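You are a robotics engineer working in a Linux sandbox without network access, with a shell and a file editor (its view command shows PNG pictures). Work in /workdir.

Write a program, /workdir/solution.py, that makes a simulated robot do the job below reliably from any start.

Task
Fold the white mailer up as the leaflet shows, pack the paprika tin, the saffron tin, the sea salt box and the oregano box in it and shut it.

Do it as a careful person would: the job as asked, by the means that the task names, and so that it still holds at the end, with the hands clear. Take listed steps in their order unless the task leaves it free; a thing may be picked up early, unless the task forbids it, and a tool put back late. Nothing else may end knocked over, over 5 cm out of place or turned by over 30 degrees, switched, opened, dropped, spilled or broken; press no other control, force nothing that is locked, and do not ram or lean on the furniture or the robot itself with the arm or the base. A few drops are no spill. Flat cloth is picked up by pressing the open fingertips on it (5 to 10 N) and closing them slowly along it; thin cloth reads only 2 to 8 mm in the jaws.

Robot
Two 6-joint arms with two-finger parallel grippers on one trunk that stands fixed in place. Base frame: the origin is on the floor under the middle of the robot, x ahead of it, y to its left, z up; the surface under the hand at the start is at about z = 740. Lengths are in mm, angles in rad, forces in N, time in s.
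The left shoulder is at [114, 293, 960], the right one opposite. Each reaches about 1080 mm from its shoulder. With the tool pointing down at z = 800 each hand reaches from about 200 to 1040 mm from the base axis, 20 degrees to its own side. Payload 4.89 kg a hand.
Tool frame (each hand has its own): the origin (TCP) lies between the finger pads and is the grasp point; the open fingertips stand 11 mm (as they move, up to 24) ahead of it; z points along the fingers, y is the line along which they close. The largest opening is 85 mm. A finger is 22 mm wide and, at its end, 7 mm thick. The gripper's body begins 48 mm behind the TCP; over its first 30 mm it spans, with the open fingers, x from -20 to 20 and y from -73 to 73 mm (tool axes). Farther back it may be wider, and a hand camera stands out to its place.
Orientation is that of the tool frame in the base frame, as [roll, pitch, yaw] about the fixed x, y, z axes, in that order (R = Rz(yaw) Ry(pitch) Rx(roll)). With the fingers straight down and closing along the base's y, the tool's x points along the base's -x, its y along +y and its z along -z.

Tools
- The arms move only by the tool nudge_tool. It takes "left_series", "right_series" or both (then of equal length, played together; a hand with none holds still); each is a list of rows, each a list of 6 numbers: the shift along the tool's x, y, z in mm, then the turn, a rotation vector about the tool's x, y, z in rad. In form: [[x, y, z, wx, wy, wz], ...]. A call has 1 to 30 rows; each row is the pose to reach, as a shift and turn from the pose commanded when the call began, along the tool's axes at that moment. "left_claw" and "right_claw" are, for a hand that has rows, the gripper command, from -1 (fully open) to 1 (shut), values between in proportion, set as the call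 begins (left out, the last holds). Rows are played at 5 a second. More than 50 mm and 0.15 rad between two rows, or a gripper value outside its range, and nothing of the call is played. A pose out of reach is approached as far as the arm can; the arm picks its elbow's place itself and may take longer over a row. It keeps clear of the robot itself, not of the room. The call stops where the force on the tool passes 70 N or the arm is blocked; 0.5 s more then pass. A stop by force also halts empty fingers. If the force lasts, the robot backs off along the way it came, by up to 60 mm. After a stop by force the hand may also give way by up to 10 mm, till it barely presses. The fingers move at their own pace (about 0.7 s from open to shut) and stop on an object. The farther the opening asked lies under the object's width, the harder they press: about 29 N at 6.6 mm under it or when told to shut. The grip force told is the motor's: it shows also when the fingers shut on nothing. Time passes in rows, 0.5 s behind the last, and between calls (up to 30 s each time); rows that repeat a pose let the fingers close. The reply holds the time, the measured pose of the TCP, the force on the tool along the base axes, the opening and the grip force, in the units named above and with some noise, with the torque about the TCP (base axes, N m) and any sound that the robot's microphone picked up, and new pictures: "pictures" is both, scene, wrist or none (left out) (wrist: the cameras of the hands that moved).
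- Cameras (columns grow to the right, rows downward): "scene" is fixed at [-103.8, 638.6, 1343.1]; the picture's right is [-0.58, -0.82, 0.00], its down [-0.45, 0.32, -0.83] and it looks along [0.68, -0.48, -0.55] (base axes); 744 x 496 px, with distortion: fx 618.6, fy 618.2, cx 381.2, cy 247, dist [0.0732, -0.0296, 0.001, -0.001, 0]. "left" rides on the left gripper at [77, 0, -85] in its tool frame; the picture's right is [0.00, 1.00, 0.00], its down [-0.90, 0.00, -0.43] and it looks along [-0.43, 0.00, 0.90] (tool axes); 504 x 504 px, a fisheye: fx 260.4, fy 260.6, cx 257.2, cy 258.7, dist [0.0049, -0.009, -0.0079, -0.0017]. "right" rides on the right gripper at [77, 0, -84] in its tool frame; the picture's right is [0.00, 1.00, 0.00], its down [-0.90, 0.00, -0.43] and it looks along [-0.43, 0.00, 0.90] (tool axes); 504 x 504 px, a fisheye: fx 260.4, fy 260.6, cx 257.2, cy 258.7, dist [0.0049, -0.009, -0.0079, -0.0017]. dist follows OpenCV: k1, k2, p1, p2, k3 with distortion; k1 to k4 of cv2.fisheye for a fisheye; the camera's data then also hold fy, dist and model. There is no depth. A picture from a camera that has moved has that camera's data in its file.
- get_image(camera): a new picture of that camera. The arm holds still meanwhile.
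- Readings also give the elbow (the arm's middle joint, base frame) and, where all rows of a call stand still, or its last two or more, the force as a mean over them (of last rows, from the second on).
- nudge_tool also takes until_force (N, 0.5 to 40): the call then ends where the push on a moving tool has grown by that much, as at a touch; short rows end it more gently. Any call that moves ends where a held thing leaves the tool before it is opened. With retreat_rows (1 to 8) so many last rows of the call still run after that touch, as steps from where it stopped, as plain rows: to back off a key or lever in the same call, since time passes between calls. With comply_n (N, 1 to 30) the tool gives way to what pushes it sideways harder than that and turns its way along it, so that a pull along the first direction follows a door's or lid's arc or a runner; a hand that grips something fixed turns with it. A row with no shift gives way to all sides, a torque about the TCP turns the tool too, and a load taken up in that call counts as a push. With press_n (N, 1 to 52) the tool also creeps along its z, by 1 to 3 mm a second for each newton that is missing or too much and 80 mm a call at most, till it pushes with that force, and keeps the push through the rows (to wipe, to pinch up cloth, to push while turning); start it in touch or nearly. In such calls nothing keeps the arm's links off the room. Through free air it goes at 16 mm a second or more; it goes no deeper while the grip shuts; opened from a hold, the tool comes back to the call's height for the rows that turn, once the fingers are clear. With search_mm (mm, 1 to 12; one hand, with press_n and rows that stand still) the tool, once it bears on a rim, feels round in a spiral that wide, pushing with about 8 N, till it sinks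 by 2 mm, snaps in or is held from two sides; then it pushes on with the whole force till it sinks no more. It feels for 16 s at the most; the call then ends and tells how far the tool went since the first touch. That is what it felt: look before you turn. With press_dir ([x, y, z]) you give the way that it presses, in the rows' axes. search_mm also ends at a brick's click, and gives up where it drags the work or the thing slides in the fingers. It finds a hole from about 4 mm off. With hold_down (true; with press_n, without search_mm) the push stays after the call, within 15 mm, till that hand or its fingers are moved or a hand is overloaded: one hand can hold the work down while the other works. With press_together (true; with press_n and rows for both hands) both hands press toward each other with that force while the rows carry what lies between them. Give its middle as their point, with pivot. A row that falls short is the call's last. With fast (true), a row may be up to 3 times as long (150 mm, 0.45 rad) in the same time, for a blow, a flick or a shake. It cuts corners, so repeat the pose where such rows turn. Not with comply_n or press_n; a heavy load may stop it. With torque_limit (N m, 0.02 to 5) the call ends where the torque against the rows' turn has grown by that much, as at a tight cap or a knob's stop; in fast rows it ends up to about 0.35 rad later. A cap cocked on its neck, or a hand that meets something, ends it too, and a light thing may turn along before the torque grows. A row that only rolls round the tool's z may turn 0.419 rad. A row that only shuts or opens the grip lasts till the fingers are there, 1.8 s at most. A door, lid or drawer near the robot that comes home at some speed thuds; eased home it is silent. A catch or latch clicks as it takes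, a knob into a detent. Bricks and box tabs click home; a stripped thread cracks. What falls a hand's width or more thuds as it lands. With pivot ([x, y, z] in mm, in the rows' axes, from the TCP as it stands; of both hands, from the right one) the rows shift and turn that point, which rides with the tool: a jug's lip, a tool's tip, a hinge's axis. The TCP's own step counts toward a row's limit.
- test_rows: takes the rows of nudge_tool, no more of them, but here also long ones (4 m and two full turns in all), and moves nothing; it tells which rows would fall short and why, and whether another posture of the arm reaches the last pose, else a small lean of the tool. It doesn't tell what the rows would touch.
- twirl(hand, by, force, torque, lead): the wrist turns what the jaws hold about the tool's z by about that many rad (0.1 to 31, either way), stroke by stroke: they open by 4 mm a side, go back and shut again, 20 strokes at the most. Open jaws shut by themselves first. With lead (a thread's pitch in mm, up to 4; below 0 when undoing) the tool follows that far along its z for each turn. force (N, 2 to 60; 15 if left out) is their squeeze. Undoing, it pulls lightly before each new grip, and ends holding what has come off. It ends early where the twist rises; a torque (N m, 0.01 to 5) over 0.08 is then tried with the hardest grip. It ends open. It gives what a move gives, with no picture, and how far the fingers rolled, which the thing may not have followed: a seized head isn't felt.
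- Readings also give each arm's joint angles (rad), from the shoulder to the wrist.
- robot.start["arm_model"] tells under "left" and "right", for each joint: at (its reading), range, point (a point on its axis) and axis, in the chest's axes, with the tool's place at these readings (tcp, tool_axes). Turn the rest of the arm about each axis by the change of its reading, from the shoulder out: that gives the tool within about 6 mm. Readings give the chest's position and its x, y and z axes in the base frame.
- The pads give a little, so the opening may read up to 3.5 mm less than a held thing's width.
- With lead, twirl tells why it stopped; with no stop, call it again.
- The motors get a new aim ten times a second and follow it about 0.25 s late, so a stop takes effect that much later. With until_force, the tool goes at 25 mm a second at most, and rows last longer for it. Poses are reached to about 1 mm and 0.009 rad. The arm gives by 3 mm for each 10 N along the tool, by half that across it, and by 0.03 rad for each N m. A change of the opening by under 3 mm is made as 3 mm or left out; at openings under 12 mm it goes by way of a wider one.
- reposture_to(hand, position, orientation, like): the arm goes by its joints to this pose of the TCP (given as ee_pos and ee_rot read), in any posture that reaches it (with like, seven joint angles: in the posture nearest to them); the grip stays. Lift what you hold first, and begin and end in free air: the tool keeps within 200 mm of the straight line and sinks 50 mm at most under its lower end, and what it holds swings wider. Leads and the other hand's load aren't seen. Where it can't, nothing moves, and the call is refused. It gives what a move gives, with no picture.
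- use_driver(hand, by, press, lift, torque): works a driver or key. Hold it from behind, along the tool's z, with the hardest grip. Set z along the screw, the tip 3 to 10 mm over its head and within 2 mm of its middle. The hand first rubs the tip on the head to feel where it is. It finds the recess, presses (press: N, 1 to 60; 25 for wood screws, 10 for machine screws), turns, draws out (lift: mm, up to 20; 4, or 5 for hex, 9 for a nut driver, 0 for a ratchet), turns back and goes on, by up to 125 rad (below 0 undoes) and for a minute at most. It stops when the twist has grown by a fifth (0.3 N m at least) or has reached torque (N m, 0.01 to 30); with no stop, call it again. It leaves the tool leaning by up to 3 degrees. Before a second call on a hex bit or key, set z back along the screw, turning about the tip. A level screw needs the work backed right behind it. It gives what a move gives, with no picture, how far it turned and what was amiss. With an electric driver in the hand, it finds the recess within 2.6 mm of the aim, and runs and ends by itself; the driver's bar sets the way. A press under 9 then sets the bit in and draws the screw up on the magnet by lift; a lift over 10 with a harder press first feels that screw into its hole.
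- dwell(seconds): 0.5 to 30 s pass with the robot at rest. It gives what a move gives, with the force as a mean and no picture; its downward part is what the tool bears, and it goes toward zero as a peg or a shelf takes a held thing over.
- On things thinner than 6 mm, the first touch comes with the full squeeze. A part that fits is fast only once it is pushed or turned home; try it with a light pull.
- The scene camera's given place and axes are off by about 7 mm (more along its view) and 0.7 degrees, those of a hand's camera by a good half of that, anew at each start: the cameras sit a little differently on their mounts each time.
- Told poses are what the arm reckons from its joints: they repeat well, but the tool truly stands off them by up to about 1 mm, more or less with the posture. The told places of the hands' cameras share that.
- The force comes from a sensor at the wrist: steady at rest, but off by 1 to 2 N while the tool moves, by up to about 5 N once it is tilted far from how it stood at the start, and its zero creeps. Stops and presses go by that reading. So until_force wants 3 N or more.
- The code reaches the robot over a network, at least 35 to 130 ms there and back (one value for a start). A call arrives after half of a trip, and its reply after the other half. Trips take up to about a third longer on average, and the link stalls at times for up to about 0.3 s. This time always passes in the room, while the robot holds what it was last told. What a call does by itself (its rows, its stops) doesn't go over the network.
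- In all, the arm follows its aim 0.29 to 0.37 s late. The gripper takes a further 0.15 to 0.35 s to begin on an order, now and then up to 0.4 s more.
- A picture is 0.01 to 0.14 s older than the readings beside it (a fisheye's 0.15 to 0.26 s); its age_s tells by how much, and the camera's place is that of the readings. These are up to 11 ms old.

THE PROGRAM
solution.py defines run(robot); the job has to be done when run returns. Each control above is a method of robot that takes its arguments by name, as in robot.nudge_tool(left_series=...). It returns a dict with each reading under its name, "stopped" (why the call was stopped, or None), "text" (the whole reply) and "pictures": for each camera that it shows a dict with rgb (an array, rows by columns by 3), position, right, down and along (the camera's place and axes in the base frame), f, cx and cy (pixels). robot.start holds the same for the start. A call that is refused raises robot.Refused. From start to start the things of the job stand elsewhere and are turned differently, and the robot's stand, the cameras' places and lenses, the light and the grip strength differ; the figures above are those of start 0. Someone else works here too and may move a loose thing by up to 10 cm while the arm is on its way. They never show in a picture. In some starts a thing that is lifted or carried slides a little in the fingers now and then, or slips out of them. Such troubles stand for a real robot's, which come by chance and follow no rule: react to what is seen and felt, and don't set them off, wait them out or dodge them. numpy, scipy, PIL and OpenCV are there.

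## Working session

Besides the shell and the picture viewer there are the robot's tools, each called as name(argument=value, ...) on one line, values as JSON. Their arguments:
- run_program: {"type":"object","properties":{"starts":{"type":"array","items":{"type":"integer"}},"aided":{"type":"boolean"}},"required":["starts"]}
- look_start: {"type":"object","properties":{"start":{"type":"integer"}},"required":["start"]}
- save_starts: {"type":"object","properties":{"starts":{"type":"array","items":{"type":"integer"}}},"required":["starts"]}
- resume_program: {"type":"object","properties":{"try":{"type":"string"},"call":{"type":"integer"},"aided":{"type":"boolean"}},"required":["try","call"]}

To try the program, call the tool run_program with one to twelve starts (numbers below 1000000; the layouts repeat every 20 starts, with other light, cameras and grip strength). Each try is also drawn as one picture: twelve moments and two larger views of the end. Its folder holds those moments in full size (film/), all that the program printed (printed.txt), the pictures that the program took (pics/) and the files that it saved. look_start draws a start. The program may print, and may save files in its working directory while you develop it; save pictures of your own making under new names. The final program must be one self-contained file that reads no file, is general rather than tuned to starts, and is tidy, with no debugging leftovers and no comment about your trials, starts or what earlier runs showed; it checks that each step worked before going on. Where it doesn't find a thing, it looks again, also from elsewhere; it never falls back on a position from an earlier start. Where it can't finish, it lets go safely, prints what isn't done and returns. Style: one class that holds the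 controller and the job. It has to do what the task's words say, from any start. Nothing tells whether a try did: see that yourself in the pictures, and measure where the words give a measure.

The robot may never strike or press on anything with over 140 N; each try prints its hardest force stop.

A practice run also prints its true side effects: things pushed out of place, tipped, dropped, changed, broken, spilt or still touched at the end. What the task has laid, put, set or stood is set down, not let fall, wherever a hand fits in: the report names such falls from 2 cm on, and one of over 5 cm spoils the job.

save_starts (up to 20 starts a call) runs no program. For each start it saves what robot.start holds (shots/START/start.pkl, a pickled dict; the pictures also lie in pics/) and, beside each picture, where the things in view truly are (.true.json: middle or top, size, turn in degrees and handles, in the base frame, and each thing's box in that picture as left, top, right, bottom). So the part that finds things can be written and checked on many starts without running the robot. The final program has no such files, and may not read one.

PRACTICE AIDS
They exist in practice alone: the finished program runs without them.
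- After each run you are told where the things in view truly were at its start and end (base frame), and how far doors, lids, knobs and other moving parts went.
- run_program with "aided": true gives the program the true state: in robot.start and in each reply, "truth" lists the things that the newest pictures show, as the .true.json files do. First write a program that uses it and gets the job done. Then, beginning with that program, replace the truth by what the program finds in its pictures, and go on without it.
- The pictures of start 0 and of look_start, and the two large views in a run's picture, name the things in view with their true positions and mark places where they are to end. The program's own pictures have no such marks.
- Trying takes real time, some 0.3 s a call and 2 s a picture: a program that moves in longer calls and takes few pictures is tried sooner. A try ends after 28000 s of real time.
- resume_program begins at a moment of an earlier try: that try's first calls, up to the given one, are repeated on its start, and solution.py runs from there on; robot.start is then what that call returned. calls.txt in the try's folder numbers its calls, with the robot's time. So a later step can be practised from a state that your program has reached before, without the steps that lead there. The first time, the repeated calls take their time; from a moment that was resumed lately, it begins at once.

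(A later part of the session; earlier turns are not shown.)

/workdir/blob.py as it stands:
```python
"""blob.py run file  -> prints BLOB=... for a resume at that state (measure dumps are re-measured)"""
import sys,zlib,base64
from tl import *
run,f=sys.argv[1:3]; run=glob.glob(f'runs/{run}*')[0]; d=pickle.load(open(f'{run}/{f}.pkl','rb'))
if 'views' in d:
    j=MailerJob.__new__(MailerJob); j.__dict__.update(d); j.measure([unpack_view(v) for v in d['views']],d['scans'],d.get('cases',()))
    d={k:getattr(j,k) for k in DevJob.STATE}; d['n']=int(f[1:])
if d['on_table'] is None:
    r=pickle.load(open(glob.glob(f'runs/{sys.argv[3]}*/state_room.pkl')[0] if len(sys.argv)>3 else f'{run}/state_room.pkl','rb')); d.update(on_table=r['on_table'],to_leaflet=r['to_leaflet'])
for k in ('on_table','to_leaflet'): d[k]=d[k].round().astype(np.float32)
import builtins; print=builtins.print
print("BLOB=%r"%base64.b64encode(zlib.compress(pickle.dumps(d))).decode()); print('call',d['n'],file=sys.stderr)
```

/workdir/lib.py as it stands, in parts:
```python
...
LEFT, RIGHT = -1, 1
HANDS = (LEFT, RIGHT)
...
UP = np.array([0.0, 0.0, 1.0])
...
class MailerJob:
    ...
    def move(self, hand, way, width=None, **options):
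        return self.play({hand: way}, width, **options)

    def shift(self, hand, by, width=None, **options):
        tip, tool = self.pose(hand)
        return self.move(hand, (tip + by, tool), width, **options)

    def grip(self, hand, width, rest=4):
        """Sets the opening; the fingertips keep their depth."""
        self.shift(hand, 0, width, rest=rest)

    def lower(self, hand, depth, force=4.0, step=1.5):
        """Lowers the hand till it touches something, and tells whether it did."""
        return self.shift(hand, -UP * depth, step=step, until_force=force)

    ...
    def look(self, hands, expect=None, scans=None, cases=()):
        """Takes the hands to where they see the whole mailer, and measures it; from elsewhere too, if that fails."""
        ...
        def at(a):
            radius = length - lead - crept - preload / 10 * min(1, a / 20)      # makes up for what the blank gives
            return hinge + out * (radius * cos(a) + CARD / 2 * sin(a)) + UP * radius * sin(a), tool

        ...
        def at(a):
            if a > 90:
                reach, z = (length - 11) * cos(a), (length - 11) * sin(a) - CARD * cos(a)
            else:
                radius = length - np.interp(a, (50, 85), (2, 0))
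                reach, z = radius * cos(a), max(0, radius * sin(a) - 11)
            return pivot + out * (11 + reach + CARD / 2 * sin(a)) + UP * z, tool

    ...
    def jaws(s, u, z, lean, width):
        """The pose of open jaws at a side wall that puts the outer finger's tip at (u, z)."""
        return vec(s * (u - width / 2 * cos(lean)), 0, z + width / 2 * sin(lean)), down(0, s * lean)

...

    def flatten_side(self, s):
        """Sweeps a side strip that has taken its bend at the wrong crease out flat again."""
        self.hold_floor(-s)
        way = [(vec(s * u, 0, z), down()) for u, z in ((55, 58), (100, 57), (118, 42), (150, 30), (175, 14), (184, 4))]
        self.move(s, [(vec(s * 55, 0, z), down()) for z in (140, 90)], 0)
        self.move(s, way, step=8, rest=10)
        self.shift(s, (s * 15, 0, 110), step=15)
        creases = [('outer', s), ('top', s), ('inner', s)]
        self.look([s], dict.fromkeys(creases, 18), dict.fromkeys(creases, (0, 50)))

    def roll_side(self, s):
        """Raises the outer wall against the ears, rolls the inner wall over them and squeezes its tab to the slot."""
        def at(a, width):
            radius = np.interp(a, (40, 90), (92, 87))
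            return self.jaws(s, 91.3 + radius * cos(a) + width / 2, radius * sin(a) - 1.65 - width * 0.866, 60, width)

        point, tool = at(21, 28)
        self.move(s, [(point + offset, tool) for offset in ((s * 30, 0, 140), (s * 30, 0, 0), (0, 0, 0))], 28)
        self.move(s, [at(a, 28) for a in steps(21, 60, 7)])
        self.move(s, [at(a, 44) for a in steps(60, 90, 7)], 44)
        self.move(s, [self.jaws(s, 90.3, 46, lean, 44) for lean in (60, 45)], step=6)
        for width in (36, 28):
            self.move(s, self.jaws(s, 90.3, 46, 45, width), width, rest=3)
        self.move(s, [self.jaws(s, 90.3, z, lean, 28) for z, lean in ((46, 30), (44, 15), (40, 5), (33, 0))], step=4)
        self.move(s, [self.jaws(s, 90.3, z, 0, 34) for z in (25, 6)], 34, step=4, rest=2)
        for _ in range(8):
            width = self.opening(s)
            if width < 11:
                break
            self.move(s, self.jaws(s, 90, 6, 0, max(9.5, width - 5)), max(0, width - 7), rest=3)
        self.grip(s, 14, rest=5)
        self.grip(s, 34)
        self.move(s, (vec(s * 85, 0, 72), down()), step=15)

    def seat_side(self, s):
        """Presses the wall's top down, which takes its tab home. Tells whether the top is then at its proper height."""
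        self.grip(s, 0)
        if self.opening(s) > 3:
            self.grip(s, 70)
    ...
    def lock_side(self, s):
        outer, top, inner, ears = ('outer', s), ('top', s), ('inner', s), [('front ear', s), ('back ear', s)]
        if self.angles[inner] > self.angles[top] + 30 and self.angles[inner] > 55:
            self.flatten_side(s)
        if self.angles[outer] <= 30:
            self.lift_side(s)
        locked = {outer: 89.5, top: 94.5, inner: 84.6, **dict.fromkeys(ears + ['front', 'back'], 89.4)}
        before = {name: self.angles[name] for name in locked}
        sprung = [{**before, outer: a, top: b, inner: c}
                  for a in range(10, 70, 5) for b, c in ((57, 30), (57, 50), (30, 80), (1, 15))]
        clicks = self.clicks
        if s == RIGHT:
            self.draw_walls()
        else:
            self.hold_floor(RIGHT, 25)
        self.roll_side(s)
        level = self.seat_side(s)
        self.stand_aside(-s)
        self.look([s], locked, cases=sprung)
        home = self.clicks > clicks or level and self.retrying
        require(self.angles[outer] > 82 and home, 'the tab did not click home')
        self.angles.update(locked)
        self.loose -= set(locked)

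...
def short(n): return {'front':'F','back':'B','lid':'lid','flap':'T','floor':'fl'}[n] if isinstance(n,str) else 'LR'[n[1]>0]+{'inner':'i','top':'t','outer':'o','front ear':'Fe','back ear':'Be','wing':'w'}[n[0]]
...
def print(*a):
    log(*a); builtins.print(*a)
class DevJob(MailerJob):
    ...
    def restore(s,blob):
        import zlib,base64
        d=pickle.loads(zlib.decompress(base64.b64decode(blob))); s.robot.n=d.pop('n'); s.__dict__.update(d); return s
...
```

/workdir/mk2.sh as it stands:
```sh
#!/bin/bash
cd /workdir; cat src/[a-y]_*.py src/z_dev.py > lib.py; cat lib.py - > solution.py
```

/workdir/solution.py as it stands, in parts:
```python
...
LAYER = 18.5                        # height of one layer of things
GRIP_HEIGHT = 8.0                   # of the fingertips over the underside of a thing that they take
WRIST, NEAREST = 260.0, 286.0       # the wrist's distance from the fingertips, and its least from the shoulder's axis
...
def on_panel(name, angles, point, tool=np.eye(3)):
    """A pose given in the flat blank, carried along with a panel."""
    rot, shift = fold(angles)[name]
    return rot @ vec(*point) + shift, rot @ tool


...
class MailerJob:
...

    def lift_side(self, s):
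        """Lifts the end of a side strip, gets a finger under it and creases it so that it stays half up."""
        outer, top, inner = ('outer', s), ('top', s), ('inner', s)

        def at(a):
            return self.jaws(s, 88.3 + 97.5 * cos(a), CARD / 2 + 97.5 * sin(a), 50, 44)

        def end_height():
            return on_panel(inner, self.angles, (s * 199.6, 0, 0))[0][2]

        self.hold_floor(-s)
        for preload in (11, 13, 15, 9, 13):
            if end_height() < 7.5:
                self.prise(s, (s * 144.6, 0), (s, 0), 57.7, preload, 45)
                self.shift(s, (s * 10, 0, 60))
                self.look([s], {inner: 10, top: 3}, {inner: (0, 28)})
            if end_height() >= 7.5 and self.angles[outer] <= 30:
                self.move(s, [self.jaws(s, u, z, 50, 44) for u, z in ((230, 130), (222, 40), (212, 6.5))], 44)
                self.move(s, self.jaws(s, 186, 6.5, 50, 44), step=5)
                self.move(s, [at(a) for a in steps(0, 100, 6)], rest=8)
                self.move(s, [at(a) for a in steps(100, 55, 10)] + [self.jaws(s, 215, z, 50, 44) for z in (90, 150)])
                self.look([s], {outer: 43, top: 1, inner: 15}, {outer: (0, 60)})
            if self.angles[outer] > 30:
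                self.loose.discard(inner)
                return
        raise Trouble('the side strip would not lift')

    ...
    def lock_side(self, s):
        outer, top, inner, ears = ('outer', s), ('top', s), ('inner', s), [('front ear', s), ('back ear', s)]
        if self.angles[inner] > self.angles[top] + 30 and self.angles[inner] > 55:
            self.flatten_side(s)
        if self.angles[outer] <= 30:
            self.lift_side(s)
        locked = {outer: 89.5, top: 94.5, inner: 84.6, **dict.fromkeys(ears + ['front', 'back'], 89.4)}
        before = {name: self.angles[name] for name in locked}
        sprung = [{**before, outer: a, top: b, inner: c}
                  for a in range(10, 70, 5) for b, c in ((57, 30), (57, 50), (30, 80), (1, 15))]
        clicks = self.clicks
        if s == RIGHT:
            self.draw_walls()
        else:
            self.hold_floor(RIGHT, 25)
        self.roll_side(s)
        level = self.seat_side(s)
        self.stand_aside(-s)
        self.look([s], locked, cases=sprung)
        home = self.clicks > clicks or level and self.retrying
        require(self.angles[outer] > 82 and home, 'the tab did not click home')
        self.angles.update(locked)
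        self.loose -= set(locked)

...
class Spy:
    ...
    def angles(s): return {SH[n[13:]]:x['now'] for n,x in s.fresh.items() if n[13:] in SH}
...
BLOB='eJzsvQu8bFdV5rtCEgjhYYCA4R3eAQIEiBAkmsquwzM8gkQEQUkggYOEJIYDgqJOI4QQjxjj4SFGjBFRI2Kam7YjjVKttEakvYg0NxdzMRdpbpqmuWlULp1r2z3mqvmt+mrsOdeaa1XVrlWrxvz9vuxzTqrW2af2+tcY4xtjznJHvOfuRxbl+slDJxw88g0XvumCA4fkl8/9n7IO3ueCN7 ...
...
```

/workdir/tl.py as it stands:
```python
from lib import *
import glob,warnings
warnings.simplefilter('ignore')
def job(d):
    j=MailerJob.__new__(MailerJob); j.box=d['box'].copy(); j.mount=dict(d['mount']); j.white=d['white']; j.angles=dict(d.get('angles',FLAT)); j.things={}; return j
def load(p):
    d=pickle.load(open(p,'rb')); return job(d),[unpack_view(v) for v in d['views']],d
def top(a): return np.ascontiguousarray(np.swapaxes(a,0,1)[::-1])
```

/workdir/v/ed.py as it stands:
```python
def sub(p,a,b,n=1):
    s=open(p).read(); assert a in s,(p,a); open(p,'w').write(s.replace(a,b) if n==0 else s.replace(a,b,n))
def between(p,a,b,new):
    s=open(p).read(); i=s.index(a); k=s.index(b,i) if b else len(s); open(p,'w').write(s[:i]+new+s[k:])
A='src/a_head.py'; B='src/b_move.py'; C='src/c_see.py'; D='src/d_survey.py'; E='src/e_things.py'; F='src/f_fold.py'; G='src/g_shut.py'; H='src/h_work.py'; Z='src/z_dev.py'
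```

```bash
cd /workdir; python3 - <<'EOF'
exec(open('v/ed.py').read())
sub(F,'''    def lift_side(self, s):
''','''    def strip_height(self, s):
        """How high the free end of a side strip stands."""
        return on_panel(('inner', s), self.angles, (s * 199.6, 0, 0))[0][2]

    def lift_side(self, s):
''')
sub(F,'''        def end_height():
            return on_panel(inner, self.angles, (s * 199.6, 0, 0))[0][2]

''','')
sub(F,'if end_height() < 7.5:','if self.strip_height(s) < 7.5:')
sub(F,'if end_height() >= 7.5 and self.angles[outer] <= 30:','if 7.5 <= self.strip_height(s) < HALF_UP:')
sub(F,'''            if self.angles[outer] > 30:
                self.loose.discard(inner)''','''            if self.strip_height(s) >= HALF_UP:
                self.loose.discard(inner)''')
sub(F,'''        if self.angles[outer] <= 30:
            self.lift_side(s)''','''        if self.strip_height(s) < HALF_UP:
            self.lift_side(s)''')
sub(A,'''GRIP_HEIGHT = 8.0 ''','''HALF_UP = 62.0                      # height of a side strip's end from which it can be rolled
GRIP_HEIGHT = 8.0 ''')
EOF
tail -c 600 runs/085_start37/solution.py; python3 blob.py 071_start37 m267 > v/blob; sed -n '/^def run/,$p' runs/085_start37/solution.py > v/r.py; cat v/blob v/r.py | ./mk2.sh
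```

```text
m545c2pycqfv02u9L6T7bPr+vv3PbD2wkNx74KY9q88/kqxZvvaGT+aODu3bsOLKc/78IRn7cfV1T5o/ho69PHrw2fe+Glo1//6tl/59LFmx6sbojJNvzm089PVna676PXF+3/Yn7b7w7ovf+uC3odmzXv907+w3yUeH7nlp+OjxZP3jf60//NCXSX+yaeP8wonkyOWjk0/UPh9aPnDLyIev/prEW74dPPXP7XM3bzv89uRzC0nrT7h0fHLnjoldY/YPOdOzq775vJ7pa/8DlsqhoQ=='
def run(robot):
    j=DevJob(robot).restore(BLOB); s=LEFT; j.retrying=True
    print({short(k):round(v) for k,v in j.angles.items()})
    j.look(HANDS,scans={(k,s):(0,100) for k in('outer','top','inner')})
    j.trace=('flatten_side','lift_side','roll_side'); j.peek=('Lo','Lt','Li')
    j.stages('lockL','lockL')call 267
```

resume_program(try="071_start37", call=267, aided=true)

```text
start 37: the program ran to its end; ended at 1014 s after 272 calls; force stops 0; side effects: none; picture: runs/086_start37/film.png
truly, at the start (base frame, mm): white mailer middle [417.0, -10.0, 741.0], turned -97.0 degrees; paprika tin middle [515.0, 223.0, 749.0], turned -89.0 degrees; white mailer inside top [421.0, -10.0, 743.0], turned -97.0 degrees; saffron tin middle [512.0, -234.0, 748.0], turned -95.0 degrees; sea salt box middle [352.0, -267.0, 749.0], turned -55.0 degrees; oregano box middle [386.0, 269.0, 749.0], turned -78.0 degrees; white mailer left back ear middle [506.0, 87.0, 741.0], turned to 0.0 degrees (shut 90.0, open 0.0); white mailer left inner wall middle [438.0, 163.0, 741.0], turned to -0.0 degrees (shut 90.0, open 0.0); white mailer left wall top middle [435.0, 134.0, 741.0], turned to -0.0 degrees (shut 90.0, open 0.0); white mailer left lid wing middle [583.0, 67.0, 741.0], turned to 0.0 degrees (shut 90.0, open 0.0); white mailer left outer wall middle [431.0, 104.0, 741.0], turned to -0.0 degrees (shut 90.0, open 0.0); white mailer right lid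 wing middle [560.0, -124.0, 741.0], turned to 0.0 degrees (shut 90.0, open 0.0); white mailer right back ear middle [480.0, -126.0, 741.0], turned to 0.0 degrees (shut 90.0, open 0.0); white mailer right inner wall middle [396.0, -183.0, 741.0], turned to -0.0 degrees (shut 90.0, open 0.0); white mailer right wall top middle [400.0, -154.0, 741.0], turned to -0.0 degrees (shut 90.0, open 0.0); white mailer right outer wall middle [403.0, -124.0, 741.0], turned to -0.0 degrees (shut 90.0, open 0.0)
truly, at the end (base frame, mm): white mailer middle [479.0, 0.0, 741.0], turned -90.0 degrees; paprika tin middle [575.0, 269.0, 749.0], turned 0.0 degrees; white mailer inside top [483.0, 0.0, 743.0], turned -90.0 degrees; saffron tin middle [577.0, -268.0, 748.0], turned 180.0 degrees; sea salt box middle [352.0, -267.0, 749.0], turned -55.0 degrees; oregano box middle [386.0, 269.0, 749.0], turned -78.0 degrees; white mailer left lid wing middle [559.0, 96.0, 838.0], turned to -0.0 degrees (shut 90.0, open 0.0); white mailer tuck flap middle [597.0, 0.0, 899.0], turned to -0.0 degrees (shut 90.0, open 0.0); white mailer left inner wall middle [479.0, 129.0, 784.0], turned to 15.9 degrees (shut 90.0, open 0.0); white mailer lid middle [559.0, 0.0, 837.0], turned to -29.8 degrees (shut 90.0, open 0.0); white mailer left front ear middle [449.0, 85.0, 767.0], turned to 89.1 degrees (shut 90.0, open 0.0); white mailer left back ear middle [509.0, 85.0, 767.0], turned to 89.0 degrees (shut 90.0, open 0.0); white mailer right lid wing middle [560.0, -96.0, 838.0], turned to 0.0 degrees (shut 90.0, open 0.0); white mailer left wall top middle [479.0, 139.0, 757.0], turned to 82.9 degrees (shut 90.0, open 0.0); white mailer front wall middle [427.0, -1.0, 768.0], turned to 88.2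 degrees (shut 90.0, open 0.0); white mailer left outer wall middle [479.0, 114.0, 748.0], turned to 13.2 degrees (shut 90.0, open 0.0)
truly, parts that move: white mailer left back ear turns from 90 (shut) to 0 (open) degrees: 0 at the start, 0 to 154.4 on the way, 89 at the end; white mailer left inner wall turns from 90 (shut) to 0 (open) degrees: -0 at the start, -27.5 to 129 on the way, 15.9 at the end; white mailer left wall top turns from 90 (shut) to 0 (open) degrees: -0 at the start, -0 to 143.7 on the way, 82.9 at the end; white mailer left lid wing turns from 90 (shut) to 0 (open) degrees: 0 at the start, 0 to 0 on the way, -0 at the end; white mailer left outer wall turns from 90 (shut) to 0 (open) degrees: -0 at the start, -0 to 90.5 on the way, 13.2 at the end; white mailer right lid wing turns from 90 (shut) to 0 (open) degrees: 0 at the start, 0 to 0 on the way, 0 at the end; white mailer right back ear turns from 90 (shut) to 0 (open) degrees: 0 at the start, 0 to 89.4 on the way, 89.4 at the end; white mailer right inner wall turns from 90 (shut) to 0 (open) degrees: -0 at the start, -0 to 85.9 on the way, 85.9 at the end
Li=46(32)
487 lock_side/hold_floor/hold q=0.81 box=-1,480,0 Li=48(32)
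   489 side/roll_side l -184.5,-0.7,18.5 F -1.2,-0.3,0.9 w28 Lt=70 Li=32 Lo=21
   491 side/roll_side l -142.6,-1.0,63.2 F 0.3,-0.9,-2.7 w28 Li=32 Lt=70 Lo=21
   493 side/roll_side l -101.6,-1.0,65.9 F -0.4,-0.8,-2.1 w44 Li=41 Lt=83 Lo=24
   495 side/roll_side l -75.6,-0.6,62.4 F -2.0,-0.7,0.5 w45 Li=34 Lt=90 Lo=34
   497 side/roll_side l -77.4,-0.4,59.0 F -1.4,-0.5,0.5 w37 Li=36 Lt=89 Lo=33
   499 side/roll_side l -80.0,-0.8,55.8 F 0.2,-0.4,0.3 w30 Li=37 Lt=88 Lo=31
   501 side/roll_side l -77.5,-0.1,34.7 F -5.5,0.4,5.5 w33 Li=40 Lo=46 Lt=83
   503 side/roll_side l -75.5,-0.3,14.8 F -10.9,-2.5,23.0 w42 Li=-15 Lo=44 Lt=131
503 lock_side/roll_side OFF left 8.0 [-76.  -0.  15.] [-11.  -2.  23.]
   505 side/roll_side l -75.1,-0.2,14.6 F -14.0,-4.4,23.2 w42 Li=-15 Lo=44 Lt=132
505 lock_side/roll_side OFF left 8.4 [-75.  -0.  15.] [-14.  -4.  23.]
   507 side/roll_side l -74.7,0.1,14.6 F -14.7,-0.5,22.4 w42 Li=-17 Lo=44 Lt=134
507 lock_side/roll_side OFF left 8.4 [-75.   0.  15.] [-15.  -0.  22.]
   509 side/roll_side l -74.6,0.1,14.6 F -14.4,-0.4,22.3 w42 Li=-18 Lo=44 Lt=134
509 lock_side/roll_side OFF left 8.3 [-75.   0.  15.] [-14.  -0.  22.]
   511 side/roll_side l -74.5,0.1,14.5 F -14.0,-0.3,22.1 w42 Li=-18 Lo=44 Lt=134
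511 lock_side/roll_side OFF left 8.2 [-74.   0.  15.] [-14.  -0.  22.]
   513 side/roll_side l -74.4,0.2,14.5 F -13.7,-0.2,22.0 w42 Li=-18 Lo=44 Lt=134
513 lock_side/roll_side OFF left 8.2 [-74.   0.  15.] [-14.  -0.  22.]
   515 side/roll_side l -74.4,0.2,14.5 F -13.5,-0.1,21.8 w42 Li=-18 Lo=44 Lt=135
515 lock_side/roll_side OFF left 8.2 [-74.   0.  15.] [-13.  -0.  22.]
   517 side/roll_side l -74.3,0.2,14.4 F -13.3,0.0,21.7 w42 Li=-18 Lo=44 Lt=135
517 lock_side/roll_side OFF left 8.0 [-74.   0.  14.] [-13.   0.  22.]
   519 side/roll_side l -74.3,0.2,14.4 F -13.1,0.1,21.6 w42 Li=-18 Lo=44 Lt=135
519 lock_side/roll_side OFF left 8.0 [-74.   0.  14.] [-13.   0.  22.]
   521 ide/grip/shift l -75.7,0.4,15.1 F -16.8,-1.3,21.9 w35 Li=-28 Lo=46 Lt=144
521 ck_side/roll_side/grip/shift OFF left 8.8 [-76.   0.  15.] [-17.  -1.  22.]
   523 ide/grip/shift l -69.8,-1.0,5.6 F 0.3,1.0,1.2 w35 Li=54 Lo=3 Lt=122
   525 side/roll_side l -84.4,-0.9,70.8 F 0.5,1.1,-1.6 w34 Li=16 Lo=13 Lt=83
529 seat level False
534 lock_side q=0.75 box=0,481,0 ERR[-0.   1.3  0. ] Lo=14 Lt=63(83) Li=38(16) LBe=89 LFe=89
Trouble with the left side wall: the tab did not click home.
  at 534 [] 
FAILED lockL
```

```bash
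cd /workdir; sed -n 17,75p runs/086_start37/printed.txt | cut -c1-120
```

```text
   306 ide/grip/shift l -85.8,-0.3,6.4 F 1.6,0.5,-0.8 w34 Lo=90 Li=117 Lt=49
   308 side/roll_side l -85.0,0.3,72.3 F 0.2,-0.1,-1.4 w34 Li=79 Lt=31 Lo=52
Trouble with the left side wall: the tab did not click home.
  at 318 [] 
   328 old_floor/hold r 35.8,-4.0,70.0 F 0.4,-0.3,0.1 w0 Li=79
   330 old_floor/hold r 36.2,-4.2,14.3 F 0.3,-0.3,0.3 w0 Li=79
   334 old_floor/hold l -62.5,-30.3,198.4 F 0.7,-1.4,-1.4 w0 Li=79 Lo=50
   338 e/flatten_side l -54.6,-0.7,90.4 F 0.6,-0.3,-0.9 w0 Li=79 Lt=30
   341 e/flatten_side l -183.0,-0.5,4.4 F -0.2,-0.4,-0.7 w0 Li=-8 Lt=9 Lo=-0
   343 ten_side/shift l -198.6,-0.4,113.5 F 0.5,0.3,-1.3 w0 Li=15 Lt=19
   345 e/flatten_side l -62.8,-30.5,198.5 F 1.0,-1.2,-1.4 w0 Lo=13
   349 side/lift_side l -198.3,-0.5,23.4 F -1.4,-1.1,0.8 w45 Li=30 Lt=22 Lo=-0
   351 side/lift_side l -171.4,-0.8,23.6 F 0.2,-2.1,-2.2 w44 Li=32 Lo=19 Lt=23
   353 side/lift_side l -56.7,-0.8,114.7 F 0.6,-1.4,-1.9 w44 Li=32
   355 side/lift_side l -200.4,-0.4,166.9 F 0.9,-1.5,-2.2 w44 Li=30 Lo=21
   357 side/lift_side l -63.3,-29.9,198.7 F 1.5,-0.6,-1.2 w0 Lo=21
   361 side/lift_side l -197.5,-0.7,23.5 F 0.3,-1.4,-2.5 w44 Li=30 Lt=25 Lo=21
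   363 side/lift_side l -171.1,-1.0,23.1 F -0.1,-2.1,-2.9 w44 Li=30 Lt=25 Lo=21
   365 side/lift_side l -57.0,-0.6,114.4 F 0.5,-1.7,-2.5 w44 Li=32
   367 side/lift_side l -200.6,-1.0,166.8 F 0.5,-1.1,-2.6 w44 Li=30 Lo=21
   369 side/lift_side l -63.5,-30.0,198.6 F 0.8,-0.6,-1.5 w0 Lo=21
   373 side/lift_side l -197.2,-1.1,23.2 F 0.3,-1.3,-2.3 w44 Li=30 Lt=25 Lo=21
   375 side/lift_side l -171.4,-0.6,23.9 F -0.3,-1.3,-2.6 w44 Li=30 Lt=25 Lo=21
   377 side/lift_side l -57.0,-0.8,114.8 F 0.3,-1.8,-2.4 w44 Li=32
   379 side/lift_side l -200.9,-0.6,166.9 F 0.4,-1.7,-2.9 w44 Li=30 Lo=22
   381 side/lift_side l -63.4,-29.7,198.7 F 0.9,-1.0,-1.5 w0 Lo=22
   385 side/lift_side l -197.4,-0.7,23.6 F 0.4,-1.4,-2.2 w44 Li=30 Lt=25 Lo=22
   387 side/lift_side l -171.3,-0.6,23.2 F -0.0,-1.0,-2.4 w44 Li=30 Lt=25 Lo=22
   389 side/lift_side l -57.0,-0.8,114.1 F 0.6,-1.5,-2.4 w44 Li=32
   391 side/lift_side l -200.7,-0.7,166.9 F 0.2,-1.0,-2.7 w44 Li=30 Lo=21
   393 side/lift_side l -63.3,-30.3,198.9 F 0.7,-0.2,-1.5 w0 Lo=21
   397 side/lift_side l -197.0,-1.1,23.8 F -0.0,-1.2,-2.5 w44 Li=30 Lt=25 Lo=21
   399 side/lift_side l -171.5,-0.7,23.9 F 0.7,-1.1,-2.1 w44 Li=30 Lt=25 Lo=21
   401 side/lift_side l -56.7,-0.8,114.6 F 0.4,-0.8,-2.0 w44 Li=32
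   403 side/lift_side l -201.0,-0.5,167.1 F 0.5,-1.1,-2.2 w44 Li=30 Lo=21
   405 side/lift_side l -63.5,-30.2,198.4 F 0.9,-0.4,-1.7 w0 Lo=21
Trouble with the left side wall: the side strip would not lift.
  at 407 [] 
418  q=0.77 box=-2,479,0 ERR[-1.1  1.5  0.2] Lt=36(25) Li=20(30)
   427 side/roll_side l -184.5,0.0,19.5 F -0.3,-1.4,-2.7 w28 Li=30 Lt=25 Lo=21
   429 side/roll_side l -143.2,-0.0,65.3 F -0.6,-1.1,-2.6 w28 Li=40 Lt=29 Lo=28
   431 side/roll_side l -103.5,0.2,68.4 F -4.5,-1.2,2.3 w44 Li=75 Lt=50 Lo=37
   433 side/roll_side l -75.1,1.1,63.5 F -1.2,-0.5,1.2 w45 Li=71 Lt=50 Lo=53
   435 side/roll_side l -78.0,0.8,60.2 F -0.9,-0.9,1.2 w38 Li=73 Lt=48 Lo=51
   437 side/roll_side l -80.6,0.3,57.6 F -0.2,-1.1,1.0 w29 Li=76 Lt=47 Lo=49
   439 side/roll_side l -76.2,1.6,38.2 F -0.1,0.8,9.1 w32 Li=83 Lt=39 Lo=54
   441 side/roll_side l -76.3,1.5,17.0 F -12.7,-4.2,26.8 w42 Li=-1 Lo=47 Lt=114
441 lock_side/roll_side OFF left 10.4 [-76.   1.  17.] [-13.  -4.  27.]
   443 side/roll_side l -75.9,1.6,17.1 F -16.6,-2.7,25.5 w43 Li=-2 Lo=47 Lt=115
443 lock_side/roll_side OFF left 11.0 [-76.   2.  17.] [-17.  -3.  26.]
   445 side/roll_side l -75.5,1.7,17.2 F -15.8,-2.4,25.5 w43 Li=-3 Lo=48 Lt=117
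445 lock_side/roll_side OFF left 11.1 [-75.   2.  17.] [-16.  -2.  25.]
   447 side/roll_side l -75.4,1.8,17.2 F -15.2,-2.2,25.4 w43 Li=-4 Lo=48 Lt=117
447 lock_side/roll_side OFF left 11.0 [-75.   2.  17.] [-15.  -2.  25.]
   449 side/roll_side l -75.1,1.7,17.4 F -14.8,-2.0,25.4 w43 Li=-4 Lo=48 Lt=117
449 lock_side/roll_side OFF left 11.2 [-75.   2.  17.] [-15.  -2.  25.]
   451 side/roll_side l -75.1,1.7,17.4 F -14.5,-1.8,25.4 w43 Li=-4 Lo=48 Lt=117
451 lock_side/roll_side OFF left 11.2 [-75.   2.  17.] [-14.  -2.  25.]
   453 side/roll_side l -75.0,1.8,17.4 F -14.2,-1.7,25.3 w43 Li=-4 Lo=48 Lt=117
```

```bash
cd /workdir; grep -h click runs/07[5-9]*/log.txt runs/08[0-4]*/log.txt | grep -v Trouble | awk '{print $2}' | sort | uniq -c
```

```text
      1 lock_side/roll_side
      1 t_side/seat_side/lower/shift
```

```bash
cd /workdir; grep -h click runs/0[67]*/log.txt | grep -v Trouble | awk '{print $2}' | sort | uniq -c; grep -h -E "roll_side|seat_side" runs/083*/printed.txt runs/084*/printed.txt | head -40 | cut -c1-120
```

```text
      2 1
      2 at_side/seat_side/grip/shift
      4 ck_sides/lock_side/roll_side
      9 k_side/seat_side/lower/shift
      5 lock_side/roll_side
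      1 ock_side/seat_side/seat_side
      1 roll_side/grip/shift
      1 seat_side/lower/shift
     22 t_side/seat_side/lower/shift
```

```bash
cd /workdir; cp -r src src_086; python3 - <<'EOF'
exec(open('v/ed.py').read())
between(F,'    def flatten_side','    def roll_side','')
sub(F,'''        if self.angles[inner] > self.angles[top] + 30 and self.angles[inner] > 55:
            self.flatten_side(s)
''','')
sub(F,'''        self.grip(s, 14, rest=5)
        self.grip(s, 34)
''','''        self.grip(s, 14, rest=5)
        if self.clicks == clicks:           # the pads draw the inner wall down while they keep it from springing out
            self.move(s, self.jaws(s, 90, 20, 0, 14), step=4)
            self.move(s, self.jaws(s, 90, 20, 0, 9.5), 3, rest=5)
            self.lower(s, 10, force=22, step=1)
            self.grip(s, 14, rest=5)
        self.grip(s, 34)
''')
sub(F,'''        point, tool = at(21, 28)
''','''        (point, tool), clicks = at(21, 28), self.clicks
''')
EOF
cat v/blob - <<'EOF' | ./mk2.sh
def run(robot):
    j=DevJob(robot).restore(BLOB); s=LEFT; j.retrying=True
    print({short(k):round(v) for k,v in j.angles.items()})
    j.look(HANDS,scans={(k,s):(0,100) for k in('outer','top','inner')})
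    j.trace=('roll_side','lower','seat_side'); j.peek=('Lo','Lt','Li')
    j.lock_side(s)
EOF
```

```text
(no output)
```

resume_program(try="071_start37", call=267, aided=true)

```text
start 37: the program crashed; ended at 675 s after 64 calls; force stops 0; side effects: none; picture: runs/087_start37/film.png
truly, at the start (base frame, mm): white mailer middle [417.0, -10.0, 741.0], turned -97.0 degrees; paprika tin middle [515.0, 223.0, 749.0], turned -89.0 degrees; white mailer inside top [421.0, -10.0, 743.0], turned -97.0 degrees; saffron tin middle [512.0, -234.0, 748.0], turned -95.0 degrees; sea salt box middle [352.0, -267.0, 749.0], turned -55.0 degrees; oregano box middle [386.0, 269.0, 749.0], turned -78.0 degrees; white mailer left back ear middle [506.0, 87.0, 741.0], turned to 0.0 degrees (shut 90.0, open 0.0); white mailer left inner wall middle [438.0, 163.0, 741.0], turned to -0.0 degrees (shut 90.0, open 0.0); white mailer left wall top middle [435.0, 134.0, 741.0], turned to -0.0 degrees (shut 90.0, open 0.0); white mailer left lid wing middle [583.0, 67.0, 741.0], turned to 0.0 degrees (shut 90.0, open 0.0); white mailer left outer wall middle [431.0, 104.0, 741.0], turned to -0.0 degrees (shut 90.0, open 0.0); white mailer right lid wing middle [560.0, -124.0, 741.0], turned to 0.0 degrees (shut 90.0, open 0.0); white mailer right back ear middle [480.0, -126.0, 741.0], turned to 0.0 degrees (shut 90.0, open 0.0); white mailer right inner wall middle [396.0, -183.0, 741.0], turned to -0.0 degrees (shut 90.0, open 0.0); white mailer right wall top middle [400.0, -154.0, 741.0], turned to -0.0 degrees (shut 90.0, open 0.0); white mailer right outer wall middle [403.0, -124.0, 741.0], turned to -0.0 degrees (shut 90.0, open 0.0)
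truly, at the end (base frame, mm): white mailer middle [476.0, 1.0, 741.0], turned -91.0 degrees; paprika tin middle [575.0, 269.0, 749.0], turned 0.0 degrees; white mailer inside top [480.0, 1.0, 743.0], turned -91.0 degrees; saffron tin middle [577.0, -268.0, 748.0], turned 180.0 degrees; sea salt box middle [352.0, -267.0, 749.0], turned -55.0 degrees; oregano box middle [386.0, 269.0, 749.0], turned -78.0 degrees; white mailer left inner wall middle [478.0, 99.0, 797.0], turned to 78.7 degrees (shut 90.0, open 0.0); white mailer left lid wing middle [557.0, 96.0, 838.0], turned to -0.0 degrees (shut 90.0, open 0.0); white mailer tuck flap middle [593.0, -1.0, 899.0], turned to -0.0 degrees (shut 90.0, open 0.0); white mailer lid middle [555.0, 0.0, 837.0], turned to -30.3 degrees (shut 90.0, open 0.0); white mailer left wall top middle [478.0, 123.0, 786.0], turned to 32.5 degrees (shut 90.0, open 0.0); white mailer left front ear middle [448.0, 88.0, 767.0], turned to 85.3 degrees (shut 90.0, open 0.0); white mailer left outer wall middle [478.0, 106.0, 762.0], turned to 50.7 degrees (shut 90.0, open 0.0); white mailer left back ear middle [507.0, 87.0, 767.0], turned to 85.3 degrees (shut 90.0, open 0.0); white mailer front wall middle [424.0, 1.0, 768.0], turned to 88.9 degrees (shut 90.0, open 0.0); white mailer back wall middle [528.0, 0.0, 768.0], turned to 88.8 degrees (shut 90.0, open 0.0)
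truly, parts that move: white mailer left back ear turns from 90 (shut) to 0 (open) degrees: 0 at the start, 0 to 90.1 on the way, 85.3 at the end; white mailer left inner wall turns from 90 (shut) to 0 (open) degrees: -0 at the start, -0 to 128.8 on the way, 78.7 at the end; white mailer left wall top turns from 90 (shut) to 0 (open) degrees: -0 at the start, -0 to 59.2 on the way, 32.5 at the end; white mailer left lid wing turns from 90 (shut) to 0 (open) degrees: 0 at the start, 0 to 0 on the way, -0 at the end; white mailer left outer wall turns from 90 (shut) to 0 (open) degrees: -0 at the start, -0 to 90.5 on the way, 50.7 at the end; white mailer right lid wing turns from 90 (shut) to 0 (open) degrees: 0 at the start, 0 to 0 on the way, 0 at the end; white mailer right back ear turns from 90 (shut) to 0 (open) degrees: 0 at the start, 0 to 89.4 on the way, 89.4 at the end; white mailer right inner wall turns from 90 (shut) to 0 (open) degrees: -0 at the start, -0 to 84.7 on the way, 84.7 at the end
   280 side/roll_side l -183.8,0.7,19.0 F 0.6,-1.5,-2.6 w28 Lt=30 Lo=51 Li=79
   282 side/roll_side l -143.4,0.6,64.7 F 0.1,-1.1,-2.7 w28 Lt=30 Li=79 Lo=51
   284 side/roll_side l -101.9,0.6,66.6 F -0.2,-2.0,-2.4 w44 Lt=30 Li=79 Lo=62
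   286 side/roll_side l -75.4,1.3,61.4 F -0.5,-1.8,-3.1 w44 Lt=30 Li=78 Lo=86
   288 side/roll_side l -77.7,0.8,59.3 F -0.1,-1.5,-1.7 w36 Lt=30 Li=78 Lo=87
   290 side/roll_side l -80.5,0.9,56.0 F -0.7,-1.6,-2.4 w28 Lt=30 Li=78 Lo=86
   292 side/roll_side l -76.2,1.0,33.1 F -0.1,0.3,0.6 w28 Lt=37 Li=104 Lo=88
   294 side/roll_side l -73.4,0.7,6.2 F 0.5,0.6,-0.2 w34 Li=112 Lo=88 Lt=39
   296 side/roll_side l -76.0,1.2,5.4 F -0.7,0.2,-1.6 w27 Li=121 Lo=89 Lt=38
   298 side/roll_side l -79.2,0.9,4.8 F 0.1,1.8,-4.2 w20 Li=129 Lo=90 Lt=37
   300 side/roll_side l -82.4,0.9,5.4 F 1.5,0.2,-1.8 w14 Li=123 Lo=90 Lt=51
   302 side/roll_side l -85.0,1.2,5.3 F 2.7,-0.9,-1.0 w9 Lo=90 Li=122 Lt=58
   304 ide/grip/shift l -85.2,2.0,6.7 F 2.0,0.2,-1.8 w15 Lo=90 Li=122 Lt=55
   306 side/roll_side l -83.1,1.1,20.7 F 2.1,-0.4,-1.8 w15 Lt=46 Li=124 Lo=90
   308 side/roll_side l -84.7,1.2,20.6 F 4.0,-1.2,-1.5 w9 Lt=58 Li=122 Lo=90
   310 de/lower/shift l -84.7,1.3,20.4 F 1.5,1.1,-1.3 w9 Lt=59 Li=120 Lo=90
   312 ide/grip/shift l -84.6,1.1,20.5 F 2.7,-1.1,-0.2 w14 Lt=51 Li=123 Lo=90
   314 ide/grip/shift l -85.0,0.6,18.9 F 1.3,-0.2,-0.7 w34 Li=115 Lt=45 Lo=89
   316 side/roll_side l -86.1,-0.6,70.7 F 0.5,-0.3,-1.6 w34 Li=79 Lt=32 Lo=52
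   318 ide/grip/shift l -85.3,-0.2,69.9 F 0.7,-0.1,-1.5 w0 Li=79 Lt=32 Lo=52
   320 side/seat_side l -83.0,-0.7,60.3 F -0.0,0.3,-1.3 w0 Li=83 Lt=33 Lo=52
   322 de/lower/shift l -82.7,-0.8,55.5 F 0.3,0.9,-0.5 w0 Li=89 Lt=34 Lo=51
   324 eat_side/press l -82.5,-0.3,54.6 F -1.4,-2.5,14.0 w0 Li=89 Lt=34 Lo=51
   326 /release/shift l -82.7,-0.5,108.1 F 0.5,0.2,-1.4 w0 Li=79 Lt=33 Lo=51
Traceback (most recent call last):
  File "solution.py", line 1609, in run
    j.lock_side(s)
    ~~~~~~~~~~~^^^
  File "solution.py", line 1259, in lock_side
    require(self.angles[outer] > 82 and home, 'the tab did not click home')
    ~~~~~~~^^^^^^^^^^^^^^^^^^^^^^^^^^^^^^^^^^^^^^^^^^^^^^^^^^^^^^^^^^^^^^^^
  File "solution.py", line 228, in require
    raise Trouble(complaint)
<run_path>.Trouble: the tab did not click home
```

```bash
cd /workdir; python3 - <<'EOF'
exec(open('v/ed.py').read())
sub(F,'''            self.move(s, self.jaws(s, 90, 20, 0, 9.5), 3, rest=5)
            self.lower(s, 10, force=22, step=1)
''','''            self.move(s, self.jaws(s, 90, 20, 0, 9.5), 7, rest=5)
            for _ in range(4):
                self.shift(s, -UP * 4, step=1.5, rest=2)
''')
EOF
cat v/blob - <<'EOF' | ./mk2.sh
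def run(robot):
    j=DevJob(robot).restore(BLOB); s=LEFT; j.retrying=True
    j.look(HANDS,scans={(k,s):(0,100) for k in('outer','top','inner')})
    j.trace=('roll_side','lower','seat_side'); j.peek=('Lo','Lt','Li')
    try: j.lock_side(s)
    except Trouble as e: print(e)
EOF
```

```text
(no output)
```

resume_program(try="071_start37", call=267, aided=true)

```text
start 37: the program ran to its end; ended at 657 s after 54 calls; force stops 1, the hardest at 70 N; side effects: kit box is still touched; kit box left inner is still touched; picture: runs/088_start37/film.png
truly, at the start (base frame, mm): white mailer middle [417.0, -10.0, 741.0], turned -97.0 degrees; paprika tin middle [515.0, 223.0, 749.0], turned -89.0 degrees; white mailer inside top [421.0, -10.0, 743.0], turned -97.0 degrees; saffron tin middle [512.0, -234.0, 748.0], turned -95.0 degrees; sea salt box middle [352.0, -267.0, 749.0], turned -55.0 degrees; oregano box middle [386.0, 269.0, 749.0], turned -78.0 degrees; white mailer left back ear middle [506.0, 87.0, 741.0], turned to 0.0 degrees (shut 90.0, open 0.0); white mailer left inner wall middle [438.0, 163.0, 741.0], turned to -0.0 degrees (shut 90.0, open 0.0); white mailer left wall top middle [435.0, 134.0, 741.0], turned to -0.0 degrees (shut 90.0, open 0.0); white mailer left lid wing middle [583.0, 67.0, 741.0], turned to 0.0 degrees (shut 90.0, open 0.0); white mailer left outer wall middle [431.0, 104.0, 741.0], turned to -0.0 degrees (shut 90.0, open 0.0); white mailer right lid wing middle [560.0, -124.0, 741.0], turned to 0.0 degrees (shut 90.0, open 0.0); white mailer right back ear middle [480.0, -126.0, 741.0], turned to 0.0 degrees (shut 90.0, open 0.0); white mailer right inner wall middle [396.0, -183.0, 741.0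], turned to -0.0 degrees (shut 90.0, open 0.0); white mailer right wall top middle [400.0, -154.0, 741.0], turned to -0.0 degrees (shut 90.0, open 0.0); white mailer right outer wall middle [403.0, -124.0, 741.0], turned to -0.0 degrees (shut 90.0, open 0.0)
truly, at the end (base frame, mm): white mailer middle [477.0, 4.0, 741.0], turned -91.0 degrees; paprika tin middle [575.0, 269.0, 749.0], turned 0.0 degrees; white mailer inside top [481.0, 4.0, 743.0], turned -91.0 degrees; oregano box middle [386.0, 269.0, 749.0], turned -78.0 degrees; white mailer left wall top middle [478.0, 93.0, 797.0], turned to 39.6 degrees (shut 90.0, open 0.0); white mailer left inner wall middle [478.0, 76.0, 779.0], turned to 107.2 degrees (shut 90.0, open 0.0); white mailer left outer wall middle [478.0, 94.0, 768.0], turned to 86.8 degrees (shut 90.0, open 0.0); white mailer right inner wall middle [475.0, -77.0, 768.0], turned to 84.7 degrees (shut 90.0, open 0.0); white mailer left front ear middle [448.0, 90.0, 767.0], turned to 89.1 degrees (shut 90.0, open 0.0); white mailer right outer wall middle [475.0, -84.0, 768.0], turned to 89.5 degrees (shut 90.0, open 0.0); white mailer right wall top middle [475.0, -81.0, 794.0], turned to 94.6 degrees (shut 90.0, open 0.0); white mailer right back ear middle [505.0, -81.0, 767.0], turned to 89.4 degrees (shut 90.0, open 0.0); white mailer front wall middle [425.0, 5.0, 768.0], turned to 88.9 degrees (shut 90.0, open 0.0); white mailer back wall middle [529.0, 3.0, 768.0], turned to 88.9 degrees (shut 90.0, open 0.0); white mailer lid middle [555.0, 3.0, 837.0], turned to -30.3 degrees (shut 90.0, open 0.0); white mailer right lid wing middle [554.0, -93.0, 838.0], turned to 0.0 degrees (shut 90.0, open 0.0)
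truly, parts that move: white mailer left back ear turns from 90 (shut) to 0 (open) degrees: 0 at the start, 0 to 90.1 on the way, 89.1 at the end; white mailer left inner wall turns from 90 (shut) to 0 (open) degrees: -0 at the start, -0 to 129.3 on the way, 107.2 at the end; white mailer left wall top turns from 90 (shut) to 0 (open) degrees: -0 at the start, -0 to 61 on the way, 39.6 at the end; white mailer left lid wing turns from 90 (shut) to 0 (open) degrees: 0 at the start, 0 to 0 on the way, -0 at the end; white mailer left outer wall turns from 90 (shut) to 0 (open) degrees: -0 at the start, -0 to 90.6 on the way, 86.8 at the end; white mailer right lid wing turns from 90 (shut) to 0 (open) degrees: 0 at the start, 0 to 0 on the way, 0 at the end; white mailer right back ear turns from 90 (shut) to 0 (open) degrees: 0 at the start, 0 to 89.4 on the way, 89.4 at the end; white mailer right inner wall turns from 90 (shut) to 0 (open) degrees: -0 at the start, -0 to 84.7 on the way, 84.7 at the end
270  q=0.71 box=-2,477,-1 ERR[-1.6  1.4  0. ] lid=-31 Lo=53 Lt=45(30) Li=61(79) LBe=83 LFe=90(85)
   274 ld/lower/shift r 34.8,-4.5,6.1 F 0.2,0.0,0.6 w0 Li=79
278 lock_side/hold_floor/hold q=0.78 box=-1,476,-1 Li=61(79) LFe=90(85)
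   280 side/roll_side l -184.2,0.3,19.3 F 0.2,-1.7,-1.9 w28 Lt=30 Lo=51 Li=79
   282 side/roll_side l -143.6,0.3,64.3 F 0.4,-1.1,-2.4 w28 Lt=30 Li=79 Lo=51
   284 side/roll_side l -102.0,0.7,66.7 F -0.5,-1.1,-2.1 w44 Lt=30 Li=79 Lo=61
   286 side/roll_side l -75.1,0.9,61.8 F -1.2,-0.9,-2.9 w44 Lt=30 Li=78 Lo=87
   288 side/roll_side l -77.8,0.9,58.7 F 0.1,-2.0,-1.9 w36 Lt=30 Li=78 Lo=87
   290 side/roll_side l -80.4,0.5,56.2 F -0.5,-1.3,-2.4 w28 Lt=30 Li=78 Lo=87
   292 side/roll_side l -76.9,0.8,32.9 F -0.2,-0.1,0.1 w28 Lt=38 Li=104 Lo=88
   294 side/roll_side l -73.8,0.8,5.5 F 1.5,0.4,-0.9 w34 Li=112 Lo=88 Lt=38
   296 side/roll_side l -75.5,0.8,5.4 F -0.6,1.3,-2.9 w28 Li=122 Lo=89 Lt=34
   298 side/roll_side l -78.8,0.8,5.1 F -0.5,-0.5,-3.3 w21 Li=129 Lo=90 Lt=36
   300 side/roll_side l -82.2,0.6,4.5 F 0.0,1.9,-1.6 w14 Li=124 Lo=90 Lt=50
   302 side/roll_side l -84.6,0.8,4.5 F 2.8,0.4,-1.3 w9 Lo=90 Li=121 Lt=58
   304 ide/grip/shift l -85.0,1.4,5.9 F 2.2,-0.1,-2.4 w15 Lo=90 Li=122 Lt=55
   306 side/roll_side l -82.4,0.7,19.5 F 2.0,0.4,-2.7 w15 Li=124 Lt=47 Lo=90
   308 side/roll_side l -84.3,0.6,18.9 F 5.3,0.4,-1.5 w10 Li=123 Lt=56 Lo=91
   310 oll_side/shift l -84.6,0.7,18.6 F 2.6,-2.5,4.9 w9 Li=120 Lt=60 Lo=90
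   312 oll_side/shift l -84.6,1.2,16.7 F 1.7,-3.1,11.1 w9 Li=119 Lo=90 Lt=60
   314 oll_side/shift l -84.6,2.0,12.9 F 0.4,-1.5,11.6 w9 Li=119 Lo=90 Lt=61
   316 oll_side/shift l -84.8,2.1,8.9 F 1.3,-0.6,12.2 w9 Li=118 Lo=90 Lt=61
   318 ide/grip/shift l -84.6,1.8,8.9 F 1.6,0.3,-1.4 w14 Li=122 Lo=90 Lt=54
   320 ide/grip/shift l -85.2,1.1,4.2 F 1.0,0.1,-0.7 w34 Lo=90 Li=116 Lt=49
the arm was stopped: stopped in row 4 (right hand): the force on the tool passed its limit at 70 N (the readings are from after the stop); the commanded pose is now the measured one
```

```bash
cd /workdir; python3 - <<'EOF'
exec(open('v/ed.py').read())
sub(F,'''self.jaws(s, 90, 20, 0, 9.5), 7, rest=5)''','''self.jaws(s, 90, 22, 0, 9.5), 0, rest=5)''')
sub(F,'''self.jaws(s, 90, 20, 0, 14), step=4)''','''self.jaws(s, 90, 22, 0, 14), step=4)''')
EOF
cat v/blob - <<'EOF' | ./mk2.sh
def run(robot):
    j=DevJob(robot).restore(BLOB); s=LEFT; j.retrying=True
    j.look(HANDS,scans={(k,s):(0,100) for k in('outer','top','inner')})
    j.trace=('roll_side/shift','roll_side/grip','seat_side'); j.peek=('Lo','Lt','Li')
    try: j.lock_side(s)
    except Trouble as e: print(e)
EOF
```

```text
(no output)
```

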